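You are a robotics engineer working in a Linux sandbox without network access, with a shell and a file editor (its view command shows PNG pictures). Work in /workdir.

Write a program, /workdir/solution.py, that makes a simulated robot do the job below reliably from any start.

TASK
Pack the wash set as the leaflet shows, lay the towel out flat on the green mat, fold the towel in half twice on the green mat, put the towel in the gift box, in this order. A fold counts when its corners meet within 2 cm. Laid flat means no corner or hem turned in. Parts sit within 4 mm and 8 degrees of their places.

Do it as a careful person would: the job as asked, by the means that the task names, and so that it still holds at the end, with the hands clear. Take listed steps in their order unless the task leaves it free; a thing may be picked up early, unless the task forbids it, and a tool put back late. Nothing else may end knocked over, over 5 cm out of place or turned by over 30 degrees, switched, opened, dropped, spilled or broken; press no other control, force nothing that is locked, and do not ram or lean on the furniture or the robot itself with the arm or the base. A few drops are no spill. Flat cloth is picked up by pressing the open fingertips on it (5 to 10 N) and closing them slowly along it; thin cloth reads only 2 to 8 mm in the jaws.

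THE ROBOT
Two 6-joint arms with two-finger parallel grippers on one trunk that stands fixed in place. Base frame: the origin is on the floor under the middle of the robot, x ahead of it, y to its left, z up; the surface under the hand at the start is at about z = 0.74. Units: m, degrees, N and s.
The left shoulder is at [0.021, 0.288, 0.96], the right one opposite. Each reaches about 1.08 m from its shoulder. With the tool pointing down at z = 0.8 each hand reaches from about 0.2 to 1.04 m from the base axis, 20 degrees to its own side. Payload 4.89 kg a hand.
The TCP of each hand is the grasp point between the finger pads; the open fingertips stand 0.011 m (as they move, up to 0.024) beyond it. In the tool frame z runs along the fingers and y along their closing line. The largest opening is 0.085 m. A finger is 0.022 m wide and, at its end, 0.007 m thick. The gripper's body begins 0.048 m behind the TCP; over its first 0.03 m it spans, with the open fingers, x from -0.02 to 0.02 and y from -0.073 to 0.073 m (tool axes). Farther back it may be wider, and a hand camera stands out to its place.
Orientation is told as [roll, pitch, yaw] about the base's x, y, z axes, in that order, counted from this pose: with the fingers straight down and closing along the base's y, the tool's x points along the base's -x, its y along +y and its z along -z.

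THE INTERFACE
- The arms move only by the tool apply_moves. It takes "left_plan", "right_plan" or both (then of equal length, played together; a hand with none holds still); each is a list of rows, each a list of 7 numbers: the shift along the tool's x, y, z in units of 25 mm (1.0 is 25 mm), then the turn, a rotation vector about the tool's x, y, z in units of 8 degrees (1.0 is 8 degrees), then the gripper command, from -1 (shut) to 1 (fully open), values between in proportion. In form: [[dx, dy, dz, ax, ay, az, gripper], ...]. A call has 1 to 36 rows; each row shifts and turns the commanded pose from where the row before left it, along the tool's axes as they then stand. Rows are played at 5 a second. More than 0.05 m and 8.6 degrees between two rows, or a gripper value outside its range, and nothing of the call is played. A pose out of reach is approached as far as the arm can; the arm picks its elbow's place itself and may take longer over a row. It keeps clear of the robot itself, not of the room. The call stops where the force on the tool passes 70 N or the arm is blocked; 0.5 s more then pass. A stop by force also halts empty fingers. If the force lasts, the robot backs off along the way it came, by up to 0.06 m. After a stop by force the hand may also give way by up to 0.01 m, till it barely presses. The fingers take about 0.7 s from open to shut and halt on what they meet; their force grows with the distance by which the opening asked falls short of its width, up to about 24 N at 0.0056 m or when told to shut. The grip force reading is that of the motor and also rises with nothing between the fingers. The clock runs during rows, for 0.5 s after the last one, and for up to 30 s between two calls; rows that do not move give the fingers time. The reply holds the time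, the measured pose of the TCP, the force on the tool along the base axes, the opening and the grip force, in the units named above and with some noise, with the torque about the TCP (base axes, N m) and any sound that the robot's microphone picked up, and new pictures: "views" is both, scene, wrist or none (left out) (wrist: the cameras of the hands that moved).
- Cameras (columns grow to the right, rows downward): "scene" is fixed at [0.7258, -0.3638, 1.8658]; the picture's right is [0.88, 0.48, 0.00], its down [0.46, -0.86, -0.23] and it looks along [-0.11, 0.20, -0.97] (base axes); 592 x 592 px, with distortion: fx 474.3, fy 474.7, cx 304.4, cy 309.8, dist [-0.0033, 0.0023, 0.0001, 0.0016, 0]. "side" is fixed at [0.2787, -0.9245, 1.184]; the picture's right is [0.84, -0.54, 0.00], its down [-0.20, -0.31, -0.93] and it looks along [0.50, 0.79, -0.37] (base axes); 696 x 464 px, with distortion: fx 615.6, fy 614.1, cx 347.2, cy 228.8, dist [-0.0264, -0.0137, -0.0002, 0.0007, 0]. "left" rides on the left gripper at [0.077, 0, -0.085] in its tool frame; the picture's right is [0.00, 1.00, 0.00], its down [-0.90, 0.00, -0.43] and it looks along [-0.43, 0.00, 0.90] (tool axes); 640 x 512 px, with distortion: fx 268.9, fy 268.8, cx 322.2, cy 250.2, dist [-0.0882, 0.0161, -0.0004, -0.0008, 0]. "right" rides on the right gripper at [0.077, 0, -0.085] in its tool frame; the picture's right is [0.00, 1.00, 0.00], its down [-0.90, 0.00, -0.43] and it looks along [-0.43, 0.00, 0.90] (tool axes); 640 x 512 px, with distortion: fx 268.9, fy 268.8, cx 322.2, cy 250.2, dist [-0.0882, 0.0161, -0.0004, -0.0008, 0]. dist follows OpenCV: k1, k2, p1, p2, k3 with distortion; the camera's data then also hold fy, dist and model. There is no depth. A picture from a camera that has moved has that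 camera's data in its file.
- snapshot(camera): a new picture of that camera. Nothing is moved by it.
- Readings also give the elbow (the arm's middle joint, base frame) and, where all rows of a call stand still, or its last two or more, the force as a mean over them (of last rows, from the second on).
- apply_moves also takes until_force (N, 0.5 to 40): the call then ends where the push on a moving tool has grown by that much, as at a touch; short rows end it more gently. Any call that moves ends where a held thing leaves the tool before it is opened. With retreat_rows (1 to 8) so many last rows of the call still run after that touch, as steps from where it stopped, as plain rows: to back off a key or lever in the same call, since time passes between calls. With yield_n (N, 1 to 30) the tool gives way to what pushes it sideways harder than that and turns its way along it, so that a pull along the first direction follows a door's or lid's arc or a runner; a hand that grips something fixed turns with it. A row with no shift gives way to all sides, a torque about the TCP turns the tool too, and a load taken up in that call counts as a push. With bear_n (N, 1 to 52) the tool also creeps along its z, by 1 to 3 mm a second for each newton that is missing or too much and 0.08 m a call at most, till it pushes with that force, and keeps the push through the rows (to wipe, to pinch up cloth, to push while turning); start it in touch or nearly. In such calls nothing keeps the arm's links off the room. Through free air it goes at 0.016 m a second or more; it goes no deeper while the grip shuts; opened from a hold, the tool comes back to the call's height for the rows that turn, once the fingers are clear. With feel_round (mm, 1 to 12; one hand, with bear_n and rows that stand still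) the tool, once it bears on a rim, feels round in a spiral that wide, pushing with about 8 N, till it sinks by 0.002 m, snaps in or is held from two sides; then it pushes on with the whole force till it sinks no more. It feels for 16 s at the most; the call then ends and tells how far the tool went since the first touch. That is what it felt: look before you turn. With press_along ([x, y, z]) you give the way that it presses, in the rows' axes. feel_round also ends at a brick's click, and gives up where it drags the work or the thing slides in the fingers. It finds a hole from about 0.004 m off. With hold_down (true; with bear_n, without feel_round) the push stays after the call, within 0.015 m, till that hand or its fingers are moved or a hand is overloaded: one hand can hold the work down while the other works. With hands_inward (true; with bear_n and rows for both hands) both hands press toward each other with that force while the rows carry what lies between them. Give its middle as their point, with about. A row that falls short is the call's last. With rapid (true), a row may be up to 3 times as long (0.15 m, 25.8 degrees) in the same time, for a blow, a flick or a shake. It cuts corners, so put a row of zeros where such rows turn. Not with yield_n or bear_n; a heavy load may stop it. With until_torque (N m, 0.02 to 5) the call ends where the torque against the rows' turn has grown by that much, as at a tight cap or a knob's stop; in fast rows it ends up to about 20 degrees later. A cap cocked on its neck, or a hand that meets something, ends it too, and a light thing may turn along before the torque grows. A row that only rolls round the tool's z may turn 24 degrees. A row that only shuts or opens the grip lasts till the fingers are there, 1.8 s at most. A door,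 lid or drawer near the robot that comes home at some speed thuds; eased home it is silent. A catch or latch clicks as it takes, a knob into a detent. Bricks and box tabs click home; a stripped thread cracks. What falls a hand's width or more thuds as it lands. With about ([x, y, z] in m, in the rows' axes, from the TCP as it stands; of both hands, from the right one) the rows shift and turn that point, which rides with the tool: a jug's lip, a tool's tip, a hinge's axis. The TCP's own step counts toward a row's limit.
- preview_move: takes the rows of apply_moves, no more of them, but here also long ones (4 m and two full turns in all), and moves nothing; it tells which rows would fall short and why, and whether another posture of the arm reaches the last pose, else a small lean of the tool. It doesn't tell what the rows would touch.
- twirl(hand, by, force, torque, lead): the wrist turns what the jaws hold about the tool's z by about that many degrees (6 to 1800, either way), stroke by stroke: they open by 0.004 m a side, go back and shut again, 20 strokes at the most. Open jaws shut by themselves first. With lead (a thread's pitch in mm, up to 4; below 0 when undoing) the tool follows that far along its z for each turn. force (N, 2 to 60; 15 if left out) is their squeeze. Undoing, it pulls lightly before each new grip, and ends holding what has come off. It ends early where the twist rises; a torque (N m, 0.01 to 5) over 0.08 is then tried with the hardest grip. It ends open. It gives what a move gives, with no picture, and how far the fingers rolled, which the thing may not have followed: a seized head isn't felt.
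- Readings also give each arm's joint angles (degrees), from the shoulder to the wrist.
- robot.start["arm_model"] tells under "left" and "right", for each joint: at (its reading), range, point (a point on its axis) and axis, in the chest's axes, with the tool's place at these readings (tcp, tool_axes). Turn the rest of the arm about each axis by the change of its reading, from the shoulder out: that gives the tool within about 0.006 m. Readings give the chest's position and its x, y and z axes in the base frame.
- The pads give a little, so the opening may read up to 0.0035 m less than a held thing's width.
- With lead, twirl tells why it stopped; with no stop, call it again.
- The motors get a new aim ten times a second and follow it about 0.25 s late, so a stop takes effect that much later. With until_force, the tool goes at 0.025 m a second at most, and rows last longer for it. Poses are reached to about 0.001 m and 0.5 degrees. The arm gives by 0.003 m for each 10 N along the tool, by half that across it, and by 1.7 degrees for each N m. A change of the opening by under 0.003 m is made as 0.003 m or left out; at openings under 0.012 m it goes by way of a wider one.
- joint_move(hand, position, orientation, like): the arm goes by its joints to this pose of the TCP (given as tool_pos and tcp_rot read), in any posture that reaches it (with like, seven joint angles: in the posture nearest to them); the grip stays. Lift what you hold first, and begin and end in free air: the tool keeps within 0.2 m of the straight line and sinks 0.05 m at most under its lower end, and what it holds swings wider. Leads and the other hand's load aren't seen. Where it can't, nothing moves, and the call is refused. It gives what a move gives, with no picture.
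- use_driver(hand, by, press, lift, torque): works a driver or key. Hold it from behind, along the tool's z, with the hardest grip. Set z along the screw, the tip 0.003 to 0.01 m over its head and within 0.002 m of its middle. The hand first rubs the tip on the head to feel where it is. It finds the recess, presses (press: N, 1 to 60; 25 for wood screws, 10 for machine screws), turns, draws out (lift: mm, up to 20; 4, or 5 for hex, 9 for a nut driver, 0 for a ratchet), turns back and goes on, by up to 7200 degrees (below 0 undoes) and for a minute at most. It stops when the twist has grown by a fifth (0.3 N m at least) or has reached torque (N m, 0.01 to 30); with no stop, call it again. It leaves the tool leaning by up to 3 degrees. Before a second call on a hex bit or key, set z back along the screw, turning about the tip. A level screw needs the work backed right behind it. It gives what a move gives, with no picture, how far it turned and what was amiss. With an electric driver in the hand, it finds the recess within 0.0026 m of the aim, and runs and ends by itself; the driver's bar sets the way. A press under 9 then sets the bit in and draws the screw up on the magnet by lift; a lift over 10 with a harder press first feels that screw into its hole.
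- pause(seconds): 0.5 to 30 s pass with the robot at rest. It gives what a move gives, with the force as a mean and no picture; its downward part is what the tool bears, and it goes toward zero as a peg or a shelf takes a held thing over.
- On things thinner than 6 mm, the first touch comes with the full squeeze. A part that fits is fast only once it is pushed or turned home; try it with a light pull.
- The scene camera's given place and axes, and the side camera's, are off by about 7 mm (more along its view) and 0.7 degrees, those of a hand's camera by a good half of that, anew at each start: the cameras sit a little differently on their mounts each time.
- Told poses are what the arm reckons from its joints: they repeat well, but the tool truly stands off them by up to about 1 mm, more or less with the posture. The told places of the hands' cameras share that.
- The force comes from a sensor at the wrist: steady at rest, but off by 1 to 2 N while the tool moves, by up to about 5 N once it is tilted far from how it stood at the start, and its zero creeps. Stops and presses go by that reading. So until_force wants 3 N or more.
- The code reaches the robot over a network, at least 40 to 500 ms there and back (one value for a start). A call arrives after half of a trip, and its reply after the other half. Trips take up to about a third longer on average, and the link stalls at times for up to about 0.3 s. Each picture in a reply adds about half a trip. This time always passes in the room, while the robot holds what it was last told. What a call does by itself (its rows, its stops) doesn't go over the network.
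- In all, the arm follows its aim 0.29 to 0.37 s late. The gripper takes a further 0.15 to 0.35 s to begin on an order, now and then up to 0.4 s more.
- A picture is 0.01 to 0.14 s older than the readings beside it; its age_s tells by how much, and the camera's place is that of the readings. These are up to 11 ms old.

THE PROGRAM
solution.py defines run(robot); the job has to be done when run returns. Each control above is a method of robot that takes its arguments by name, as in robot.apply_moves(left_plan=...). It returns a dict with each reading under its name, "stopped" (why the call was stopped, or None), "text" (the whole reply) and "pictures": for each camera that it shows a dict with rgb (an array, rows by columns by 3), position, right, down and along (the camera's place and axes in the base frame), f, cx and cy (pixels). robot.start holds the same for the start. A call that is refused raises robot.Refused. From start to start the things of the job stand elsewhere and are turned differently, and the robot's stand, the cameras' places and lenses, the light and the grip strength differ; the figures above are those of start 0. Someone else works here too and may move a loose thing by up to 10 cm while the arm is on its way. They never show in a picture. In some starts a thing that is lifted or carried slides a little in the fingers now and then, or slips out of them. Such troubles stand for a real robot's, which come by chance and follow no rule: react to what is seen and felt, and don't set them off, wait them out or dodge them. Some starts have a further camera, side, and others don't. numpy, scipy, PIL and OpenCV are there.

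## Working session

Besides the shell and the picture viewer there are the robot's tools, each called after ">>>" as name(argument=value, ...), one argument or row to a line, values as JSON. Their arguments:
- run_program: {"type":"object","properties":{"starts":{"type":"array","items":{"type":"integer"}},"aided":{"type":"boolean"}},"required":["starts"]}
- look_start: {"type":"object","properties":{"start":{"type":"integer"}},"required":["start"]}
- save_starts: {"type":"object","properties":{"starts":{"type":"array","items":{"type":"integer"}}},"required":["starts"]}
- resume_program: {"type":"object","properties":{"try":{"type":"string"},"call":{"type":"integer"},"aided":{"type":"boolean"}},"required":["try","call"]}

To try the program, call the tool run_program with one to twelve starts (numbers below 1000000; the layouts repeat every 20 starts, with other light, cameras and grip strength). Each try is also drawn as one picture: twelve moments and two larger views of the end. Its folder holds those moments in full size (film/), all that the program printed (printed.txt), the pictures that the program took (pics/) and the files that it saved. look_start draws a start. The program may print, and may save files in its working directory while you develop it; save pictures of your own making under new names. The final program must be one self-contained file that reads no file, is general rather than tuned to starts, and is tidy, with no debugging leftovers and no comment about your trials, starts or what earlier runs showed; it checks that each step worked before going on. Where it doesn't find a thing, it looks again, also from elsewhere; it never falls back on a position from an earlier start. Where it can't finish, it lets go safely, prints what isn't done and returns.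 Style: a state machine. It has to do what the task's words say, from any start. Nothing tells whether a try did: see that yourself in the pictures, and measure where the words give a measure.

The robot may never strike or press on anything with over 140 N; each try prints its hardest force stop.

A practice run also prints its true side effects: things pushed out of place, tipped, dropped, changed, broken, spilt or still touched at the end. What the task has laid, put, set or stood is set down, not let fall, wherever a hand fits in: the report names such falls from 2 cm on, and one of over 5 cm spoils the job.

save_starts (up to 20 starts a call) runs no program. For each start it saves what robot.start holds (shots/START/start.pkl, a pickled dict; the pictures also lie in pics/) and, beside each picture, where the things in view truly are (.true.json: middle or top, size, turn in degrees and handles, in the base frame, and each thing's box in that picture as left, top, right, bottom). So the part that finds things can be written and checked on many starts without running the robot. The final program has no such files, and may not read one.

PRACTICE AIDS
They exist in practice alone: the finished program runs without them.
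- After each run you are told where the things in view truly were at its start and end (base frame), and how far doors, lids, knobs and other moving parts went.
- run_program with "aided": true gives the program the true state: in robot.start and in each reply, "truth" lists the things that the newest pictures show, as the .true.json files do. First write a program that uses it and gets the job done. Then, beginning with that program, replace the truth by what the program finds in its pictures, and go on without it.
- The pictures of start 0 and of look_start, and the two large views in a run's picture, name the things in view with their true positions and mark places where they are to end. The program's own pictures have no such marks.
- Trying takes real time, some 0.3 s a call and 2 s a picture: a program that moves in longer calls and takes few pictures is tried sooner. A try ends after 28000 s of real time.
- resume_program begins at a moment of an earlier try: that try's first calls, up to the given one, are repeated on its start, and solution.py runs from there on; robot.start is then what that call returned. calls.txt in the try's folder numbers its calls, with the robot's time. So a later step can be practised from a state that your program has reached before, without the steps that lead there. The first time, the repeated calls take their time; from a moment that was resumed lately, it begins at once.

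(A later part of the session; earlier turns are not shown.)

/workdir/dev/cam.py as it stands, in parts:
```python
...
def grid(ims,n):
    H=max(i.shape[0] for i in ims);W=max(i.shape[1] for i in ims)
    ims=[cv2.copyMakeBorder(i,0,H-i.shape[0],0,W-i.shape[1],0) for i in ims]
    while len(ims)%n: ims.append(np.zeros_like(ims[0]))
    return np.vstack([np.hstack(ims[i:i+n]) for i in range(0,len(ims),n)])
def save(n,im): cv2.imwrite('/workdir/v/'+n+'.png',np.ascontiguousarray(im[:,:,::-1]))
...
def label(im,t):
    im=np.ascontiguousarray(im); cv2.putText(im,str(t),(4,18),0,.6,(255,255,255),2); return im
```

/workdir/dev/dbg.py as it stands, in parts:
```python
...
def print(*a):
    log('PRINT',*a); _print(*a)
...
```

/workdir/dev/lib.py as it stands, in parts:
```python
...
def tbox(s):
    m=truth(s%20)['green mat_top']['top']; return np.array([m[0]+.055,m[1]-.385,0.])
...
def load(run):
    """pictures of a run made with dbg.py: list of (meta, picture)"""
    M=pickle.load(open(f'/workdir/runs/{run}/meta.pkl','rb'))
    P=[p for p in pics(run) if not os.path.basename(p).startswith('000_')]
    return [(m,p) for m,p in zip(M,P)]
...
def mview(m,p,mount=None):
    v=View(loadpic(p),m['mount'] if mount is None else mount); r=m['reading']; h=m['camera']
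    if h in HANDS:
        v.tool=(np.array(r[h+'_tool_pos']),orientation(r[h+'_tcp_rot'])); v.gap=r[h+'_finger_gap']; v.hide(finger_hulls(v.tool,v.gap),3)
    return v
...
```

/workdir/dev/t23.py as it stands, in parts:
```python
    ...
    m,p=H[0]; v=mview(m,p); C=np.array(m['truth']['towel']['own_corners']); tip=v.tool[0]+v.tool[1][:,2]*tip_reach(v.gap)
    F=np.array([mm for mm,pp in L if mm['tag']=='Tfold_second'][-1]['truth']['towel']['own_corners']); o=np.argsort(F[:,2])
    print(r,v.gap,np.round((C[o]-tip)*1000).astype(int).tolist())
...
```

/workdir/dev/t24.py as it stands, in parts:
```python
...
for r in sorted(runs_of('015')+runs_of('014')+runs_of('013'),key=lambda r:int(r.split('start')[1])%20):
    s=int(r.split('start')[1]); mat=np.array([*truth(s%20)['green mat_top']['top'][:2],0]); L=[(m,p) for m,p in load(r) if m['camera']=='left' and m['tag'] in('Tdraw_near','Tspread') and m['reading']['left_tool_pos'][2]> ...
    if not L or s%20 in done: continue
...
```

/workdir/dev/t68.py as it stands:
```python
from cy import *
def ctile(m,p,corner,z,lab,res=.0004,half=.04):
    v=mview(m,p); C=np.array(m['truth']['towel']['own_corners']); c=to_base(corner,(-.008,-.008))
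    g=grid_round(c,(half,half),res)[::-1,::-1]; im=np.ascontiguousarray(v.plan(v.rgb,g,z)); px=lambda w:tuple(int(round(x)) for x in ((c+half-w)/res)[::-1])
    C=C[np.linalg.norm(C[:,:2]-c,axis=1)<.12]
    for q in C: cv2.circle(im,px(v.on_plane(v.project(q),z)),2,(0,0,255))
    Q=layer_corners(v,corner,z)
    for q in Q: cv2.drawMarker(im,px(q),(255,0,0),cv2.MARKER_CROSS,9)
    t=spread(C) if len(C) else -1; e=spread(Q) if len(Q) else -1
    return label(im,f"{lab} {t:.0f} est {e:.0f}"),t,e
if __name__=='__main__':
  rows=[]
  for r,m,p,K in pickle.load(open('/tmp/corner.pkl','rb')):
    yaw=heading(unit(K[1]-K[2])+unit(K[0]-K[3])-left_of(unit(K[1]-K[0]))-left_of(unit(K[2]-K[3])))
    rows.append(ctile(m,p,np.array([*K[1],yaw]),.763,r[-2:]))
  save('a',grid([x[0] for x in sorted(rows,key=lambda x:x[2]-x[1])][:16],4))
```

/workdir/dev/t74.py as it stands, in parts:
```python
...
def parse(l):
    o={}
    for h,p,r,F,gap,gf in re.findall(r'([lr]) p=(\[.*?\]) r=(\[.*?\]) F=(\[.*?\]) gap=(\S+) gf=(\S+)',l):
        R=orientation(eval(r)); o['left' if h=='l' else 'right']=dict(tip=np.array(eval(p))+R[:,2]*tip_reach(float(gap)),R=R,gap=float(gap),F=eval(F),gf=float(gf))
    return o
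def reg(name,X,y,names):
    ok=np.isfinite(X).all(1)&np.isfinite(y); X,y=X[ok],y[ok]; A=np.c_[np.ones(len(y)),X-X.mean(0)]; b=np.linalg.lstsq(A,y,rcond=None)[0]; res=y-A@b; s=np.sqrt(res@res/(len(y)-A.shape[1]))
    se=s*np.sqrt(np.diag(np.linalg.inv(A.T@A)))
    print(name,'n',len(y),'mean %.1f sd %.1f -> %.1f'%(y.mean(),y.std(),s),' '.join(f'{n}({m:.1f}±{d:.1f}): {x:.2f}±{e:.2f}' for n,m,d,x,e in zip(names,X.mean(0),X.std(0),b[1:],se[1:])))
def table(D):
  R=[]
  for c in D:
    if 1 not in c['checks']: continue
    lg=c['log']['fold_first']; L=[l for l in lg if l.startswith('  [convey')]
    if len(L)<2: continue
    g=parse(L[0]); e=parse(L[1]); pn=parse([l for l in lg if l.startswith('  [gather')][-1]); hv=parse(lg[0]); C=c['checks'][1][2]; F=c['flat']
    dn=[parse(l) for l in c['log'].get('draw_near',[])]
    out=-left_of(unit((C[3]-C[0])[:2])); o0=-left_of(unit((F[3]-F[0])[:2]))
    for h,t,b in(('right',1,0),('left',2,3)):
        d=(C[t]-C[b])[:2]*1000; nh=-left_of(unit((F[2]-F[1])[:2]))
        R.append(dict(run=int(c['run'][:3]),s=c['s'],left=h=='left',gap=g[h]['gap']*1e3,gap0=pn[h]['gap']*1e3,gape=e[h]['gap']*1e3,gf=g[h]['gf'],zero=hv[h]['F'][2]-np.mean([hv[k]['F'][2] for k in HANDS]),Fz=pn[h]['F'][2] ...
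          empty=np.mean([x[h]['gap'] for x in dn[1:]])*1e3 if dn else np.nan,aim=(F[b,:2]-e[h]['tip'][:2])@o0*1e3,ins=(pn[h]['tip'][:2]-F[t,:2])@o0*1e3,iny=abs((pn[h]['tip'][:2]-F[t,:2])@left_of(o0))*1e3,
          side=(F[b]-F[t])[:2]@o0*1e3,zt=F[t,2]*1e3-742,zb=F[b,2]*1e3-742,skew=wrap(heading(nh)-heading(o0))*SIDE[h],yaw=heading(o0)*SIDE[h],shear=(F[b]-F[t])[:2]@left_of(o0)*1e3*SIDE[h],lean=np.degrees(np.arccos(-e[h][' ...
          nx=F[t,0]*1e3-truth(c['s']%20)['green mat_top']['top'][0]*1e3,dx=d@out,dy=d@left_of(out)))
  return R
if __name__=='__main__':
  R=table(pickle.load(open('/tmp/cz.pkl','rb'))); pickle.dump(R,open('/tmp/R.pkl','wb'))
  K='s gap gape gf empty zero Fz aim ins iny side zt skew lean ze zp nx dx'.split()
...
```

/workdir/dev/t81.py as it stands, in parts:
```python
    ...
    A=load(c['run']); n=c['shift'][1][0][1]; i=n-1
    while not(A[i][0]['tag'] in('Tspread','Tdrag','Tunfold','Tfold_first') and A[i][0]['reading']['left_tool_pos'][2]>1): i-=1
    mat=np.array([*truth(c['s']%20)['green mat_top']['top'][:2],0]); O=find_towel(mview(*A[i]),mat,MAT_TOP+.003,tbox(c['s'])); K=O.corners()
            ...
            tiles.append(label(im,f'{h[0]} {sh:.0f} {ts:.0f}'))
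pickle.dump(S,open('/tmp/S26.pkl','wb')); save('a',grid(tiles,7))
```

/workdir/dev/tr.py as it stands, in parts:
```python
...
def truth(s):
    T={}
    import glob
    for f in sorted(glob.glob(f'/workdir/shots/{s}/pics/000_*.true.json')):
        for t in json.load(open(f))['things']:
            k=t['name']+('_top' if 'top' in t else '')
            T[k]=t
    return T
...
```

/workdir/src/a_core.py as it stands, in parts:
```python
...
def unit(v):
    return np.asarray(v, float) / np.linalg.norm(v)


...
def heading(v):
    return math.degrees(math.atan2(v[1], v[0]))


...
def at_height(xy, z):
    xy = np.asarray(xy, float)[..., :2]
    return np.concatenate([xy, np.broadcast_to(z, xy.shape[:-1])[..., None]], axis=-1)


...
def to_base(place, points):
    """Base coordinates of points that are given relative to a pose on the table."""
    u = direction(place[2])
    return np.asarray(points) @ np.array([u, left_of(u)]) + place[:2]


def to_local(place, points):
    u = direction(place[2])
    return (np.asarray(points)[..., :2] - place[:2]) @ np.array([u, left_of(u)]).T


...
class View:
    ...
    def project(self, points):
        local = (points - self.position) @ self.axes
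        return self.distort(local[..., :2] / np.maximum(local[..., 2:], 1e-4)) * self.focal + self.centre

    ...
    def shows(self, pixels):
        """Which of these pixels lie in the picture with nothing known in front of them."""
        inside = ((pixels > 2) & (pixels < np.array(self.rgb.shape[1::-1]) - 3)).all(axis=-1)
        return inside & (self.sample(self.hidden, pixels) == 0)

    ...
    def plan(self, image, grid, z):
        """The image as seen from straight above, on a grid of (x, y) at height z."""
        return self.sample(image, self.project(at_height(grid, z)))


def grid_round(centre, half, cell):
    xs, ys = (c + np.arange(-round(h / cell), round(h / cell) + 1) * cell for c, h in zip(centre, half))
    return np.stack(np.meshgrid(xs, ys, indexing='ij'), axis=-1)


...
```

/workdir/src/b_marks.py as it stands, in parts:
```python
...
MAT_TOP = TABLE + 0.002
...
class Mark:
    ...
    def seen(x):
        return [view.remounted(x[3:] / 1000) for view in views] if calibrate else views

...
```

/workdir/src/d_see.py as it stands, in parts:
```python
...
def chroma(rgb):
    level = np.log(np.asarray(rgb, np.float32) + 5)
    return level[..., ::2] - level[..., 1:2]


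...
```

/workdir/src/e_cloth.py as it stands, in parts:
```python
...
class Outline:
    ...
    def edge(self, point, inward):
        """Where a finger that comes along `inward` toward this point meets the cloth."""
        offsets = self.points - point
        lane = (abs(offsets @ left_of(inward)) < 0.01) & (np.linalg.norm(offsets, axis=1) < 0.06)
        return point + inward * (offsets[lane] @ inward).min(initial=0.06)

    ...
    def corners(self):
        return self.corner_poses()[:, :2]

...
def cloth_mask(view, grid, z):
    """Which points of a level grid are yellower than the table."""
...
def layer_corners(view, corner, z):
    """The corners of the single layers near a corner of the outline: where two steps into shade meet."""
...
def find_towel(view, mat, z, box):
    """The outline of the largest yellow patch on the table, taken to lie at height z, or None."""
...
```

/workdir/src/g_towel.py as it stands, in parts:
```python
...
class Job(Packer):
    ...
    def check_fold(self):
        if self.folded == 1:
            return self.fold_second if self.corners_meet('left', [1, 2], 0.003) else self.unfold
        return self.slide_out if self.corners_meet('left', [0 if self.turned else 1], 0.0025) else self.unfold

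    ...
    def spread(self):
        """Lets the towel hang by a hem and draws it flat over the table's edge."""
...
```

View /workdir/v/a.png

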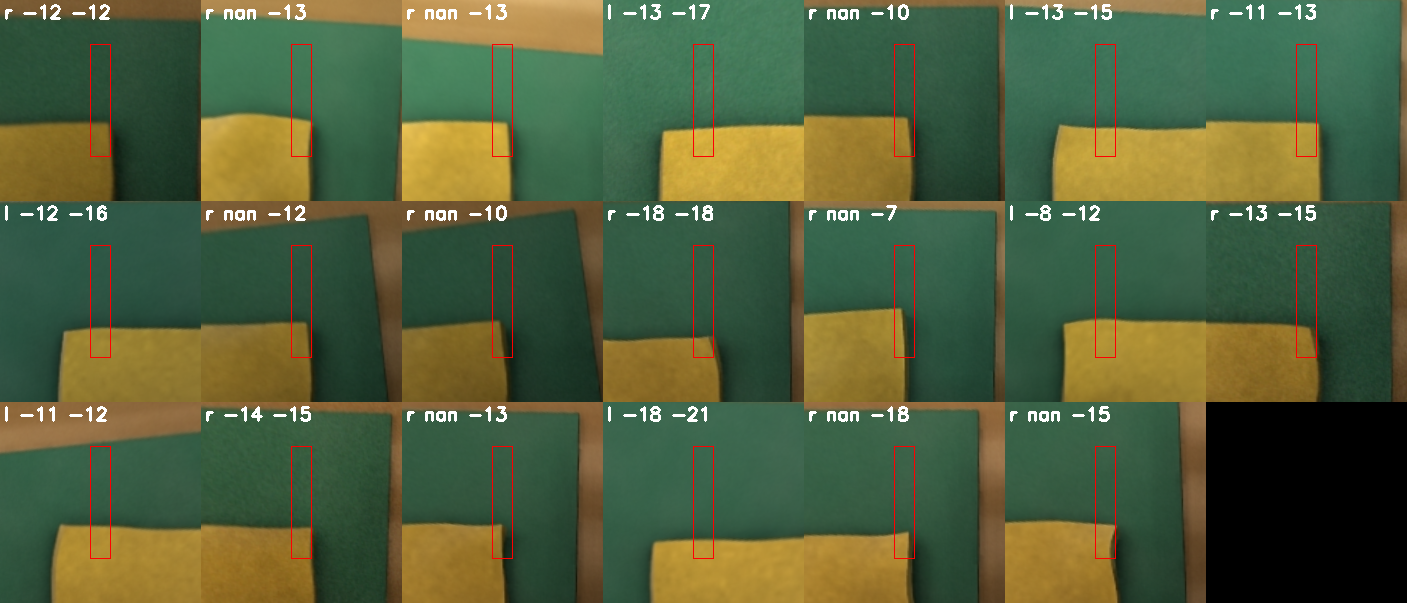

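```bash
cd /workdir/dev; cat > t82.py <<'E'
from t74 import *
import warnings; warnings.simplefilter('ignore')
def edge_shift(view, point, outward, z):
    lanes = to_base(np.array([*point, heading(outward)]), grid_round((-0.012, 0), (0.028, 0.015), 0.001))
    cloth = cloth_mask(view, lanes, z)
    telling = cloth[0] & ~cloth[-1] & view.shows(view.project(at_height(lanes, z))).all(axis=0)
    return 0.056 * np.median(cloth[:, telling].mean(axis=0)) - 0.04 if telling.sum() > 5 else None
S=pickle.load(open('/tmp/S26.pkl','rb'))
for r in S:
    x=edge_shift(mview(r['m'],r['p']),r['opp'],r['out'],MAT_TOP+.003); r['sh']=np.nan if x is None else x*1e3; r['lead']=r['dx']+r['used']
print('none',sum(np.isnan(r['sh']) for r in S),len(S), 'used-vs-nominal',np.nanmean([r['lead']-r['need'] for r in S]),np.nanstd([r['lead']-r['need'] for r in S]))
for nm,Q in(('R',[r for r in S if not r['left']]),('L',[r for r in S if r['left']]),('all',S)):
    col=lambda *k:np.array([[float(r[x]) for x in k] for r in Q])
    for K in('sh left','sh gap left','sh gap gf left','sh gap gf used left','sh gap gf lean left'):
        K=[k for k in K.split() if nm=='all' or k!='left']; reg(nm,col(*K),col('lead')[:,0],K)
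# fold 2
D=[c for c in pickle.load(open('/tmp/cz.pkl','rb')) if c['run'][:3]=='026']; Q=[]
for c in D:
    if 2 not in c['checks'] or not c['shift'][2]: continue
    A=load(c['run']); sh,n,T=c['shift'][2][0]; i=n-1
    while not(A[i][0]['tag'] in('Tdraw_near','Tfold_first','Tfold_second') and A[i][0]['reading']['left_tool_pos'][2]>1): i-=1
    mat=np.array([*truth(c['s']%20)['green mat_top']['top'][:2],0]); O=find_towel(mview(*A[i]),mat,MAT_TOP+.009,tbox(c['s'])); nr,fr,fl,nl=O.corners()
    out=unit(fr+nr-fl-nl); opp=O.edge(fr+.046*unit(nr-fr),-out); m,p=A[n-1]
    x=edge_shift(mview(m,p),opp,out,MAT_TOP+.009); L=[parse(l) for l in c['log']['fold_second'] if l.startswith('  [convey')]
    if len(L)<2: continue
    C=c['checks'][2][2][:,:2]; C1=c['checks'][1][2][:,:2]; used=(opp-L[1]['left']['tip'][:2])@out*1e3
    off=((C[2]+C[3])-(C[0]+C[1]))/2@out*1e3
    Q.append(dict(old=sh,sh=np.nan if x is None else x*1e3,used=used,off=off,lead=used+off,gap=L[0]['left']['gap']*1e3,gf=L[0]['left']['gf'],Ly=(C1[2]-C1[3])[1]*1e3,Ry=(C1[1]-C1[0])[1]*1e3,Lx=(C1[2]-C1[3])[0]*1e3,Rx=(C1[1]-C1[0])[0]*1e3,
       offx=((C[2]+C[3])-(C[0]+C[1]))[0]/2*1e3,shear=(C[3]-C[2])[1]*1e3,m=m,p=p,opp=opp,out=out))
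pickle.dump(Q,open('/tmp/Q26.pkl','wb'))
Q=[q for q in Q if abs(q['off'])<30]
col=lambda *k:np.array([[float(r[x]) for x in k] for r in Q]); print('none',np.isnan(col('sh')).sum(),len(Q),'old-new',np.nanmean(col('old')-col('sh')))
for Y,K in(('lead','sh'),('lead','sh gap'),('lead','sh gap gf'),('lead','sh gap Ly Ry Lx'),('offx','Lx Rx'),('shear','Ly'),('shear','Ly Lx gap')): reg(Y,col(*K.split()),col(Y)[:,0],K.split())
E
python3 t82.py
```

```text
none 0 114 used-vs-nominal 0.25971075352888445 0.8215016015262728
R n 57 mean 44.0 sd 10.6 -> 6.1 sh(-13.0±4.3): -2.00±0.19
R n 57 mean 44.0 sd 10.6 -> 4.7 sh(-13.0±4.3): -1.80±0.15 gap(5.0±1.2): 3.31±0.52
R n 57 mean 44.0 sd 10.6 -> 4.6 sh(-13.0±4.3): -1.75±0.15 gap(5.0±1.2): 4.02±0.63 gf(21.3±13.1): 0.11±0.06
R n 57 mean 44.0 sd 10.6 -> 4.2 sh(-13.0±4.3): -1.18±0.21 gap(5.0±1.2): 1.10±1.03 gf(21.3±13.1): 0.10±0.05 used(53.1±7.2): 0.71±0.21
R n 57 mean 44.0 sd 10.6 -> 4.6 sh(-13.0±4.3): -1.76±0.15 gap(5.0±1.2): 3.95±0.65 gf(21.3±13.1): 0.11±0.06 lean(3.2±5.0): -0.06±0.12
L n 57 mean 49.1 sd 7.8 -> 4.5 sh(-12.6±3.4): -1.85±0.18
L n 57 mean 49.1 sd 7.8 -> 4.0 sh(-12.6±3.4): -1.71±0.16 gap(4.9±0.8): 2.77±0.64
L n 57 mean 49.1 sd 7.8 -> 4.0 sh(-12.6±3.4): -1.70±0.16 gap(4.9±0.8): 3.06±0.94 gf(24.7±12.3): 0.03±0.06
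L n 57 mean 49.1 sd 7.8 -> 4.0 sh(-12.6±3.4): -2.15±0.98 gap(4.9±0.8): 4.72±3.71 gf(24.7±12.3): 0.02±0.06 used(52.7±5.3): -0.44±0.95
L n 57 mean 49.1 sd 7.8 -> 3.8 sh(-12.6±3.4): -1.77±0.16 gap(4.9±0.8): 2.97±0.90 gf(24.7±12.3): 0.04±0.06 lean(0.8±1.6): 0.80±0.32
all n 114 mean 46.5 sd 9.6 -> 5.4 sh(-12.8±3.9): -1.94±0.13 left(0.5±0.5): 5.87±1.01
all n 114 mean 46.5 sd 9.6 -> 4.3 sh(-12.8±3.9): -1.77±0.11 gap(5.0±1.0): 3.14±0.39 left(0.5±0.5): 6.34±0.81
all n 114 mean 46.5 sd 9.6 -> 4.2 sh(-12.8±3.9): -1.73±0.11 gap(5.0±1.0): 3.78±0.50 gf(23.0±12.8): 0.08±0.04 left(0.5±0.5): 6.16±0.80
all n 114 mean 46.5 sd 9.6 -> 4.1 sh(-12.8±3.9): -1.17±0.20 gap(5.0±1.0): 1.24±0.92 gf(23.0±12.8): 0.08±0.04 used(52.9±6.3): 0.63±0.19 left(0.5±0.5): 5.77±0.78
all n 114 mean 46.5 sd 9.6 -> 4.3 sh(-12.8±3.9): -1.73±0.11 gap(5.0±1.0): 3.79±0.51 gf(23.0±12.8): 0.08±0.04 lean(2.0±3.9): 0.01±0.11 left(0.5±0.5): 6.18±0.85
none 0 49 old-new 0.06802721088435564
lead n 49 mean 48.6 sd 5.8 -> 3.9 sh(-13.3±2.0): -2.23±0.27
lead n 49 mean 48.6 sd 5.8 -> 3.7 sh(-13.3±2.0): -2.11±0.27 gap(7.9±1.3): -0.87±0.42
lead n 49 mean 48.6 sd 5.8 -> 3.7 sh(-13.3±2.0): -2.17±0.28 gap(7.9±1.3): -0.88±0.42 gf(26.7±6.6): 0.06±0.08
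lead n 49 mean 48.6 sd 5.8 -> 3.8 sh(-13.3±2.0): -2.19±0.28 gap(7.9±1.3): -0.80±0.43 Ly(-8.4±2.7): 0.15±0.26 Ry(-3.0±2.5): -0.30±0.27 Lx(-3.7±4.6): 0.09±0.13
offx n 49 mean 0.3 sd 5.2 -> 5.0 Lx(-3.7±4.6): 0.18±0.17 Rx(-8.0±5.0): -0.42±0.15
shear n 49 mean 11.8 sd 4.2 -> 4.1 Ly(-8.4±2.7): 0.51±0.21
shear n 49 mean 11.8 sd 4.2 -> 4.0 Ly(-8.4±2.7): 0.53±0.23 Lx(-3.7±4.6): -0.03±0.14 gap(7.9±1.3): -0.83±0.45
```

```bash
cd /workdir/dev; grep -n "^DRAWN\|^LEAD" ../runs/026_start92/solution.py; cat >> t82.py <<'E'
for r in S:
    if np.isnan(r['shift']): print('used %.1f sh %.1f gap %.1f dx %.1f'%(r['used'],r['sh'],r['gap'],r['dx']))
col=lambda *k:np.array([[float(r[x]) for x in k] for r in S])
for K in('sh gap gf left','sh gap gf used left'): reg('dx',col(*K.split()),col('dx')[:,0],K.split())
R=[r for r in pickle.load(open('/tmp/R.pkl','rb')) if abs(r['dx'])<40]
for r in R: r['r27']=r['run']==27; r['lr']=r['left']*r['r27']
for nm,Z in(('27',[r for r in R if r['run']==27]),('26',[r for r in R if r['run']==26]),('both',R)):
  col=lambda *k:np.array([[float(r[x]) for x in k] for r in Z])
  for l in(0,1): print(nm,l,'aim %.1f dx %.1f gap %.2f gf %.1f'%tuple(col('aim','dx','gap','gf')[col('left')[:,0]==l].mean(0)))
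  for K in('aim gap gf left',): reg(nm,col(*K.split()),col('dx')[:,0],K.split())
E
python3 t82.py | tail -22
```

```text
1321:LEAD = 0.04               # how far a pinched hem reaches beyond the fingertips once it is stroked out
1322:DRAWN = 0.006             # how far pinching and lifting an edge draws the rest of the cloth along
shear n 49 mean 11.8 sd 4.2 -> 4.1 Ly(-8.4±2.7): 0.51±0.21
shear n 49 mean 11.8 sd 4.2 -> 4.0 Ly(-8.4±2.7): 0.53±0.23 Lx(-3.7±4.6): -0.03±0.14 gap(7.9±1.3): -0.83±0.45
used 38.7 sh -8.6 gap 2.7 dx -8.0
used 45.1 sh -10.5 gap 4.5 dx -10.1
used 44.8 sh -8.6 gap 4.1 dx -14.1
used 40.4 sh -10.5 gap 3.2 dx -4.0
used 45.6 sh -10.5 gap 4.5 dx -5.2
used 42.0 sh -3.6 gap 4.0 dx -25.4
used 42.2 sh -13.5 gap 4.1 dx -8.2
used 50.4 sh -19.4 gap 6.1 dx -3.1
used 44.4 sh -15.9 gap 4.3 dx -3.1
dx n 114 mean -6.4 sd 6.0 -> 4.1 sh(-12.8±3.9): -0.84±0.10 gap(5.0±1.0): -0.24±0.49 gf(23.0±12.8): 0.08±0.04 left(0.5±0.5): 5.54±0.78
dx n 114 mean -6.4 sd 6.0 -> 4.1 sh(-12.8±3.9): -1.17±0.20 gap(5.0±1.0): 1.24±0.92 gf(23.0±12.8): 0.08±0.04 used(52.9±6.3): -0.37±0.19 left(0.5±0.5): 5.77±0.78
27 0 aim 41.8 dx -3.2 gap 4.97 gf 19.4
27 1 aim 47.5 dx -1.1 gap 4.99 gf 22.6
27 n 87 mean -2.2 sd 7.3 -> 6.8 aim(44.7±4.9): -0.49±0.33 gap(5.0±0.9): 3.55±1.61 gf(21.0±12.8): 0.29±0.08 left(0.5±0.5): 3.92±2.37
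26 0 aim 51.5 dx -9.2 gap 5.04 gf 21.3
26 1 aim 50.7 dx -3.6 gap 4.87 gf 24.7
26 n 114 mean -6.4 sd 6.0 -> 5.1 aim(51.1±6.1): 0.31±0.12 gap(5.0±1.0): -0.60±0.78 gf(23.0±12.8): 0.12±0.05 left(0.5±0.5): 5.28±0.96
both 0 aim 47.3 dx -6.6 gap 5.01 gf 20.5
both 1 aim 49.3 dx -2.6 gap 4.92 gf 23.8
both n 201 mean -4.6 sd 6.9 -> 6.3 aim(48.3±6.5): -0.28±0.09 gap(5.0±1.0): 2.24±0.71 gf(22.1±12.8): 0.19±0.05 left(0.5±0.5): 4.12±0.92
```

```bash
cd /workdir/dev; cat > t83.py <<'E'
from t74 import *
D=pickle.load(open('/tmp/cz.pkl','rb')); F1=[];F2=[];B=[];run=[]
for c in D:
    if 2 not in c['checks']: continue
    C1=c['checks'][1][2][:,:2]*1e3; C=c['checks'][2][2][:,:2]*1e3
    if spread(C/1e3)>35: continue
    F1.append(np.r_[C1[1]-C1[0],C1[2]-C1[3]]); F2.append((C[1:]-C[0]).ravel()); run.append(int(c['run'][:3]))
    B.append(to_local(np.array([0,0,-90]),c['checks']['box'][2][1:]-c['checks']['box'][2][0]).ravel()*1e3-F2[-1] if 'box' in c['checks'] else np.full(6,np.nan))
F1,F2,B,run=map(np.array,(F1,F2,B,run))
for k in(26,27): print(k,(run==k).sum(),'F1 R,L',F1[run==k].mean(0),F1[run==k].std(0),'\n   F2',F2[run==k].mean(0),F2[run==k].std(0))
print('box-F2',np.isfinite(B[:,0]).sum(),np.nanmean(B,0),np.nanstd(B,0))
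N='Rx Ry Lx Ly r27'.split(); X=np.c_[F1,run==27]
for nm,y in(('C1x',F2[:,0]),('C1y',F2[:,1]),('C3x-C2x',F2[:,4]-F2[:,2]),('offx',(F2[:,2]+F2[:,4]-F2[:,0])/2),('shear',F2[:,5]-F2[:,3]),('offy',(F2[:,3]+F2[:,5]-F2[:,1])/2)): reg(nm,X,y,N)
rng=np.random.default_rng(0); Bn=B[np.isfinite(B[:,0])]; n=200000
def sim(ds,oy,ox,mR,mL,sx=4.4,so=3.9,sh=.75):
    Rx=rng.normal(mR,sx,n); Lx=rng.normal(mL,sx,n); e=rng.normal(0,2,n); Ry=-2.8+ds+e+rng.normal(0,2,n); Ly=-8.4+ds+e+rng.normal(0,2,n)
    S=11.8+sh*(Ly+8.4)+rng.normal(0,3.8,n); off=oy+rng.normal(0,so,n); offx=ox+rng.normal(0,4.8,n)
    C=np.zeros((n,4,2)); C[:,1,0]=Rx; C[:,1,1]=Ry; d=Lx+rng.normal(-2,3,n)
    C[:,2,0]=Rx/2+offx+d/2; C[:,3,0]=Rx/2+offx-d/2; C[:,2,1]=Ry/2+off-S/2; C[:,3,1]=Ry/2+off+S/2
    f=lambda C:np.linalg.norm(C[:,:,None]-C[:,None],axis=-1).max((1,2))
    a=f(C); C[:,1:]+=Bn[rng.integers(len(Bn),size=n)].reshape(n,3,2); b=f(C); f1=np.maximum(np.hypot(Rx,Ry),np.hypot(Lx,Ly))
    return 'F1>17 %.3f >20 %.3f | F2 mean %.1f >19 %.3f | box mean %.1f >20 %.3f'%((f1>17).mean(),(f1>20).mean(),a.mean(),(a>19).mean(),b.mean(),(b>20).mean())
print('now',sim(0,1.75,0,-3,-1,6.8,5))
for ds in(0,-2,-4,-6):
    for oy in(1.5,0,-1.5): print(ds,oy,sim(ds,oy,0,-1,0))
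for ox in(-4,-2,2):
    for mL in(0,2,4): print('ox',ox,'mL',mL,sim(-2,0,ox,0,mL))
E
python3 t83.py
```

```text
26 49 F1 R,L [-8.   -3.   -3.65 -8.39] [4.95 2.47 4.61 2.72] 
   F2 [-7.39 -2.45 -6.63 -2.37 -0.12  9.47] [4.72 2.55 6.28 5.84 4.83 4.55]
27 39 F1 R,L [-3.33 -2.69 -1.1  -7.92] [6.09 2.69 6.72 2.45] 
   F2 [-2.79 -2.49 -4.62 -5.92 -1.23  5.77] [6.24 2.87 6.66 5.05 6.2  5.8 ]
box-F2 56 [ 0.59 -4.    1.75 -2.3   3.98 -0.48] [2.2  3.91 3.99 3.41 4.21 4.13]
C1x n 88 mean -5.4 sd 5.9 -> 1.1 Rx(-5.9±6.0): 0.94±0.03 Ry(-2.9±2.6): 0.04±0.06 Lx(-2.5±5.8): 0.04±0.03 Ly(-8.2±2.6): 0.05±0.06 r27(0.4±0.5): 0.04±0.26
C1y n 88 mean -2.5 sd 2.7 -> 1.1 Rx(-5.9±6.0): 0.07±0.03 Ry(-2.9±2.6): 0.85±0.06 Lx(-2.5±5.8): -0.09±0.03 Ly(-8.2±2.6): -0.00±0.06 r27(0.4±0.5): -0.40±0.25
C3x-C2x n 88 mean 5.1 sd 6.4 -> 2.3 Rx(-5.9±6.0): 0.18±0.06 Ry(-2.9±2.6): -0.19±0.12 Lx(-2.5±5.8): -1.09±0.06 Ly(-8.2±2.6): 0.10±0.12 r27(0.4±0.5): -1.18±0.55
offx n 88 mean -0.5 sd 5.0 -> 4.5 Rx(-5.9±6.0): -0.40±0.11 Ry(-2.9±2.6): 0.83±0.24 Lx(-2.5±5.8): 0.26±0.12 Ly(-8.2±2.6): 0.31±0.23 r27(0.4±0.5): -1.01±1.06
shear n 88 mean 11.8 sd 4.3 -> 3.6 Rx(-5.9±6.0): 0.40±0.09 Ry(-2.9±2.6): -0.22±0.19 Lx(-2.5±5.8): -0.20±0.09 Ly(-8.2±2.6): 0.47±0.19 r27(0.4±0.5): -1.64±0.85
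offy n 88 mean 3.2 sd 4.8 -> 4.3 Rx(-5.9±6.0): -0.33±0.11 Ry(-2.9±2.6): 0.35±0.23 Lx(-2.5±5.8): 0.07±0.11 Ly(-8.2±2.6): 0.20±0.22 r27(0.4±0.5): -2.45±1.01
now F1>17 0.070 >20 0.020 | F2 mean 16.4 >19 0.251 | box mean 19.8 >20 0.433
0 1.5 F1>17 0.006 >20 0.000 | F2 mean 14.6 >19 0.119 | box mean 18.2 >20 0.299
0 0 F1>17 0.005 >20 0.000 | F2 mean 14.5 >19 0.115 | box mean 18.0 >20 0.280
0 -1.5 F1>17 0.006 >20 0.000 | F2 mean 14.6 >19 0.119 | box mean 18.0 >20 0.279
-2 1.5 F1>17 0.025 >20 0.002 | F2 mean 14.0 >19 0.087 | box mean 17.9 >20 0.263
-2 0 F1>17 0.024 >20 0.002 | F2 mean 13.9 >19 0.081 | box mean 17.6 >20 0.243
-2 -1.5 F1>17 0.025 >20 0.002 | F2 mean 14.0 >19 0.087 | box mean 17.6 >20 0.243
-4 1.5 F1>17 0.090 >20 0.009 | F2 mean 13.8 >19 0.071 | box mean 17.8 >20 0.248
-4 0 F1>17 0.090 >20 0.009 | F2 mean 13.7 >19 0.064 | box mean 17.5 >20 0.223
-4 -1.5 F1>17 0.091 >20 0.009 | F2 mean 13.8 >19 0.072 | box mean 17.5 >20 0.225
-6 1.5 F1>17 0.248 >20 0.041 | F2 mean 13.9 >19 0.068 | box mean 18.1 >20 0.256
-6 0 F1>17 0.250 >20 0.042 | F2 mean 13.8 >19 0.060 | box mean 17.8 >20 0.231
-6 -1.5 F1>17 0.250 >20 0.042 | F2 mean 13.9 >19 0.068 | box mean 17.8 >20 0.229
ox -4 mL 0 F1>17 0.024 >20 0.002 | F2 mean 14.4 >19 0.109 | box mean 17.5 >20 0.235
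ox -4 mL 2 F1>17 0.030 >20 0.002 | F2 mean 14.3 >19 0.103 | box mean 17.2 >20 0.215
ox -4 mL 4 F1>17 0.051 >20 0.006 | F2 mean 14.4 >19 0.109 | box mean 17.1 >20 0.207
ox -2 mL 0 F1>17 0.024 >20 0.001 | F2 mean 14.0 >19 0.085 | box mean 17.4 >20 0.228
ox -2 mL 2 F1>17 0.031 >20 0.002 | F2 mean 13.9 >19 0.080 | box mean 17.1 >20 0.207
ox -2 mL 4 F1>17 0.051 >20 0.006 | F2 mean 14.0 >19 0.086 | box mean 17.0 >20 0.197
ox 2 mL 0 F1>17 0.024 >20 0.002 | F2 mean 14.0 >19 0.087 | box mean 18.0 >20 0.268
ox 2 mL 2 F1>17 0.030 >20 0.002 | F2 mean 13.9 >19 0.081 | box mean 17.7 >20 0.243
ox 2 mL 4 F1>17 0.050 >20 0.006 | F2 mean 14.0 >19 0.085 | box mean 17.6 >20 0.233
```

```bash
cd /workdir/dev; cat t70.py; cat > t84.py <<'E'
from t74 import *
D=pickle.load(open('/tmp/cz.pkl','rb')); tiles=[]
for c in D:
  for k in(2,'box'):
    if k not in c['checks'] or not c['corner'].get(k): continue
    C=c['checks'][k][2]; (m,p),corner,z=c['corner'][k][0]; v=mview(m,p); seen=layer_corners(v,corner,z); e=np.linalg.norm(seen[:,None]-seen,axis=-1).max()*1e3
    if spread(C)-e>3.5 and spread(C)>16 and spread(C)<40:
        res=.00035; g=to_base(corner,grid_round((-.008,-.008),(.04,.04),res))[::-1,::-1]; im=np.ascontiguousarray(v.plan(v.rgb,g,z))
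        px=lambda q:tuple(int(round(x)) for x in((.032-to_local(corner,q[:2]))/res)[::-1])
        for i,q in enumerate(C): cv2.circle(im,px(q),2,(255,0,0)); cv2.putText(im,str(i),px(q),0,.4,(255,0,0))
        for q in seen: cv2.circle(im,px(q),5,(0,0,255))
        tiles.append(label(im,f"{c['s']} {k} {spread(C):.0f} est {e:.0f}"))
print(len(tiles)); save('a',grid(tiles,7))
E
python3 t84.py
```

```text
from t68 import *
D=pickle.load(open('/tmp/cz.pkl','rb')); rows=[]
for c in D:
    for k,L in c['corner'].items():
        for (m,p),corner,z in L:
            v=mview(m,p); mat=np.array([*truth(c['s']%20)['green mat_top']['top'][:2],0])
            im,t,e=ctile(m,p,corner,z,f"{c['s']} {k}"); rows.append((im,t,e,k))
pickle.dump(rows,open('/tmp/rows.pkl','wb'))
rows.sort(key=lambda x:x[2]-x[1])
save('a',grid([x[0] for x in rows[:28]+rows[-14:]],7))
22
```

View /workdir/v/a.png

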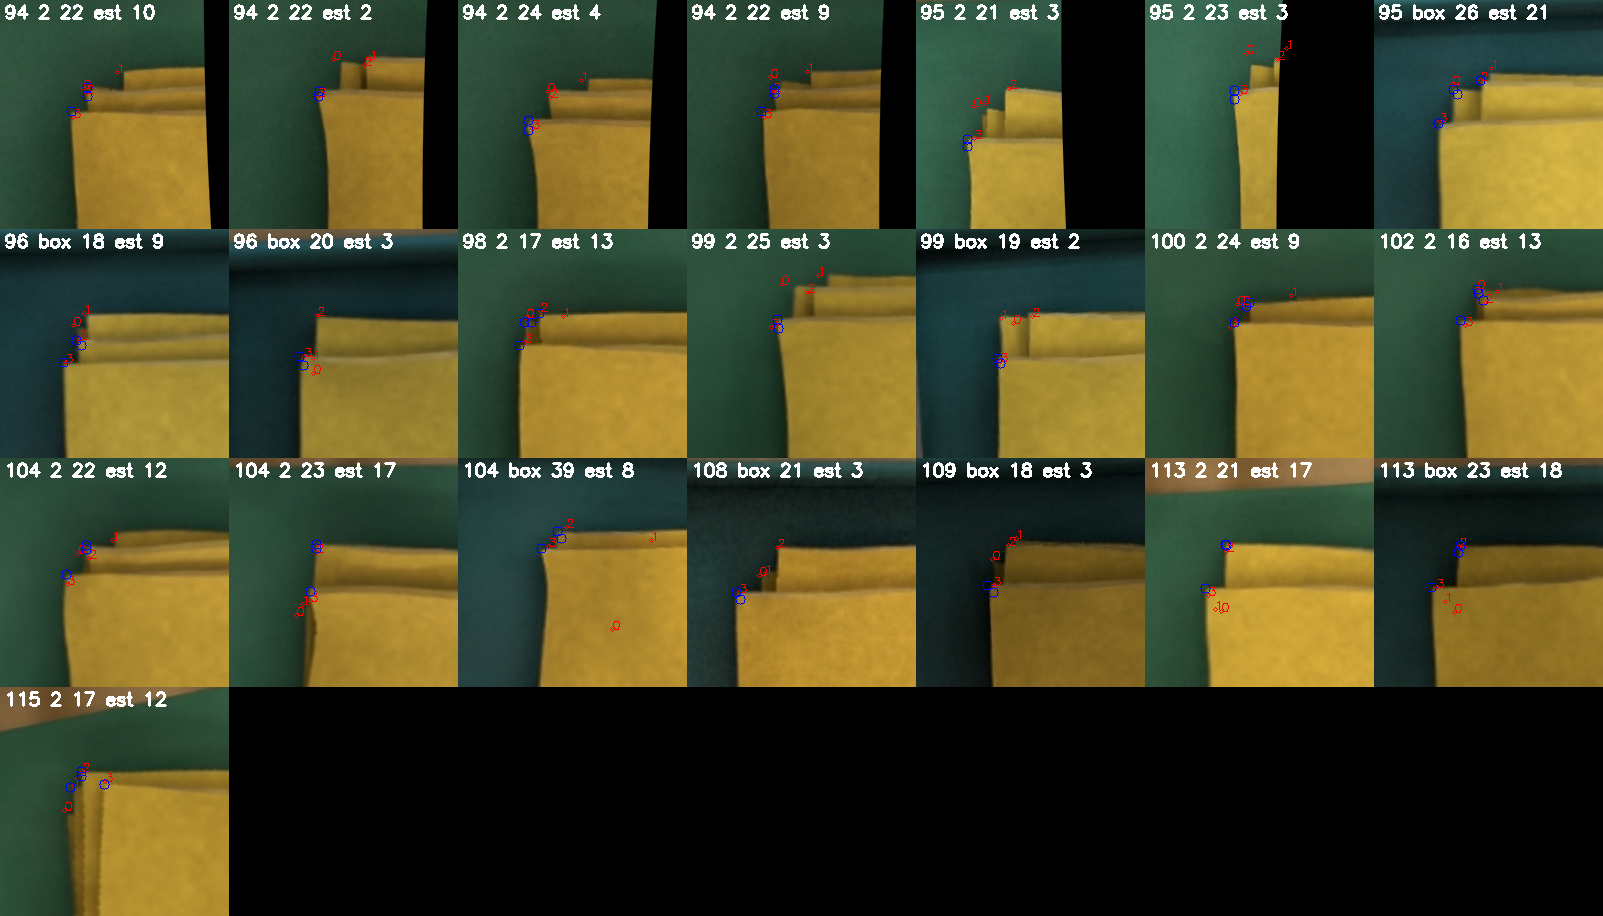

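```bash
cd /workdir/dev; cat > t85.py <<'E'
from t74 import *
D=pickle.load(open('/tmp/cz.pkl','rb')); tiles=[]
for c in D:
  for k in(2,'box'):
    if k not in c['checks'] or not c['corner'].get(k): continue
    C=c['checks'][k][2]; (m,p),corner,z=c['corner'][k][0]; v=mview(m,p); seen=layer_corners(v,corner,z); e=np.linalg.norm(seen[:,None]-seen,axis=-1).max()*1e3
    if spread(C)-e>8 and spread(C)>16 and spread(C)<30:
        grid_=to_base(corner, grid_round((-0.008, -0.008), (0.04, 0.04), 0.0005))
        im=v.plan(v.rgb,grid_,z); cl=cloth_mask(v,grid_,z); sh=v.shows(v.project(at_height(grid_,z)))
        rgb = v.plan(cv2.GaussianBlur(v.rgb.astype(np.float32), (0, 0), 0.6), grid_, z); red,blue=np.moveaxis(chroma(rgb),-1,0); y=-red-blue
        t=np.vstack([im[::-1,::-1],(np.dstack([cl,sh,cl])*255).astype(np.uint8)[::-1,::-1],np.repeat(np.clip(y*255,0,255).astype(np.uint8)[::-1,::-1,None],3,2)])
        warm=(red>-.02)&(rgb[...,0]>40); print(c['s'],k,np.percentile(y[warm],[2,20,50,90]))
        tiles.append(label(np.ascontiguousarray(t),f"{c['s']} {k}"))
print(len(tiles)); save('a',grid(tiles,12))
E
python3 t85.py; grep -n "def chroma" -A8 ../src/*.py; grep -n "def shows" -A10 ../src/*.py
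```

```text
94 2 [0.46 0.74 0.77 0.8 ]
94 2 [0.42 0.73 0.77 0.8 ]
94 2 [0.45 0.68 0.77 0.8 ]
94 2 [0.46 0.75 0.78 0.81]
95 2 [0.42 0.75 0.78 0.81]
95 2 [0.43 0.74 0.77 0.8 ]
96 box [0.45 0.71 0.77 0.78]
96 box [0.15 0.64 0.77 0.79]
99 2 [0.52 0.76 0.82 0.83]
99 box [0.42 0.77 0.81 0.83]
100 2 [0.59 0.79 0.81 0.82]
104 2 [0.51 0.7  0.77 0.78]
108 box [0.18 0.72 0.78 0.82]
109 box [0.44 0.75 0.79 0.83]
14
../src/d_see.py:87:def chroma(rgb):
../src/d_see.py-88-    level = np.log(np.asarray(rgb, np.float32) + 5)
../src/d_see.py-89-    return level[..., ::2] - level[..., 1:2]
../src/d_see.py-90-
../src/d_see.py-91-
../src/d_see.py-92-def likeness(view, colour, white):
../src/d_see.py-93-    middle, spread = COLOURS[colour]
../src/d_see.py-94-    rgb = cv2.GaussianBlur(view.rgb, (0, 0), 0.8)
../src/d_see.py-95-    overexposed = rgb.max(axis=-1, keepdims=True) > 235
../src/a_core.py:181:    def shows(self, pixels):
../src/a_core.py-182-        """Which of these pixels lie in the picture with nothing known in front of them."""
../src/a_core.py-183-        inside = ((pixels > 2) & (pixels < np.array(self.rgb.shape[1::-1]) - 3)).all(axis=-1)
../src/a_core.py-184-        return inside & (self.sample(self.hidden, pixels) == 0)
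../src/a_core.py-185-
../src/a_core.py-186-    def sample(self, image, pixels):
../src/a_core.py-187-        """The image's values at an array of pixels, zero outside the picture."""
../src/a_core.py-188-        grid = pixels.astype(np.float32).reshape(-1, pixels.shape[-2], 2)
../src/a_core.py-189-        values = cv2.remap(image, grid, None, cv2.INTER_LINEAR)
../src/a_core.py-190-        return values.reshape(pixels.shape[:-1] + image.shape[2:])
../src/a_core.py-191-
```

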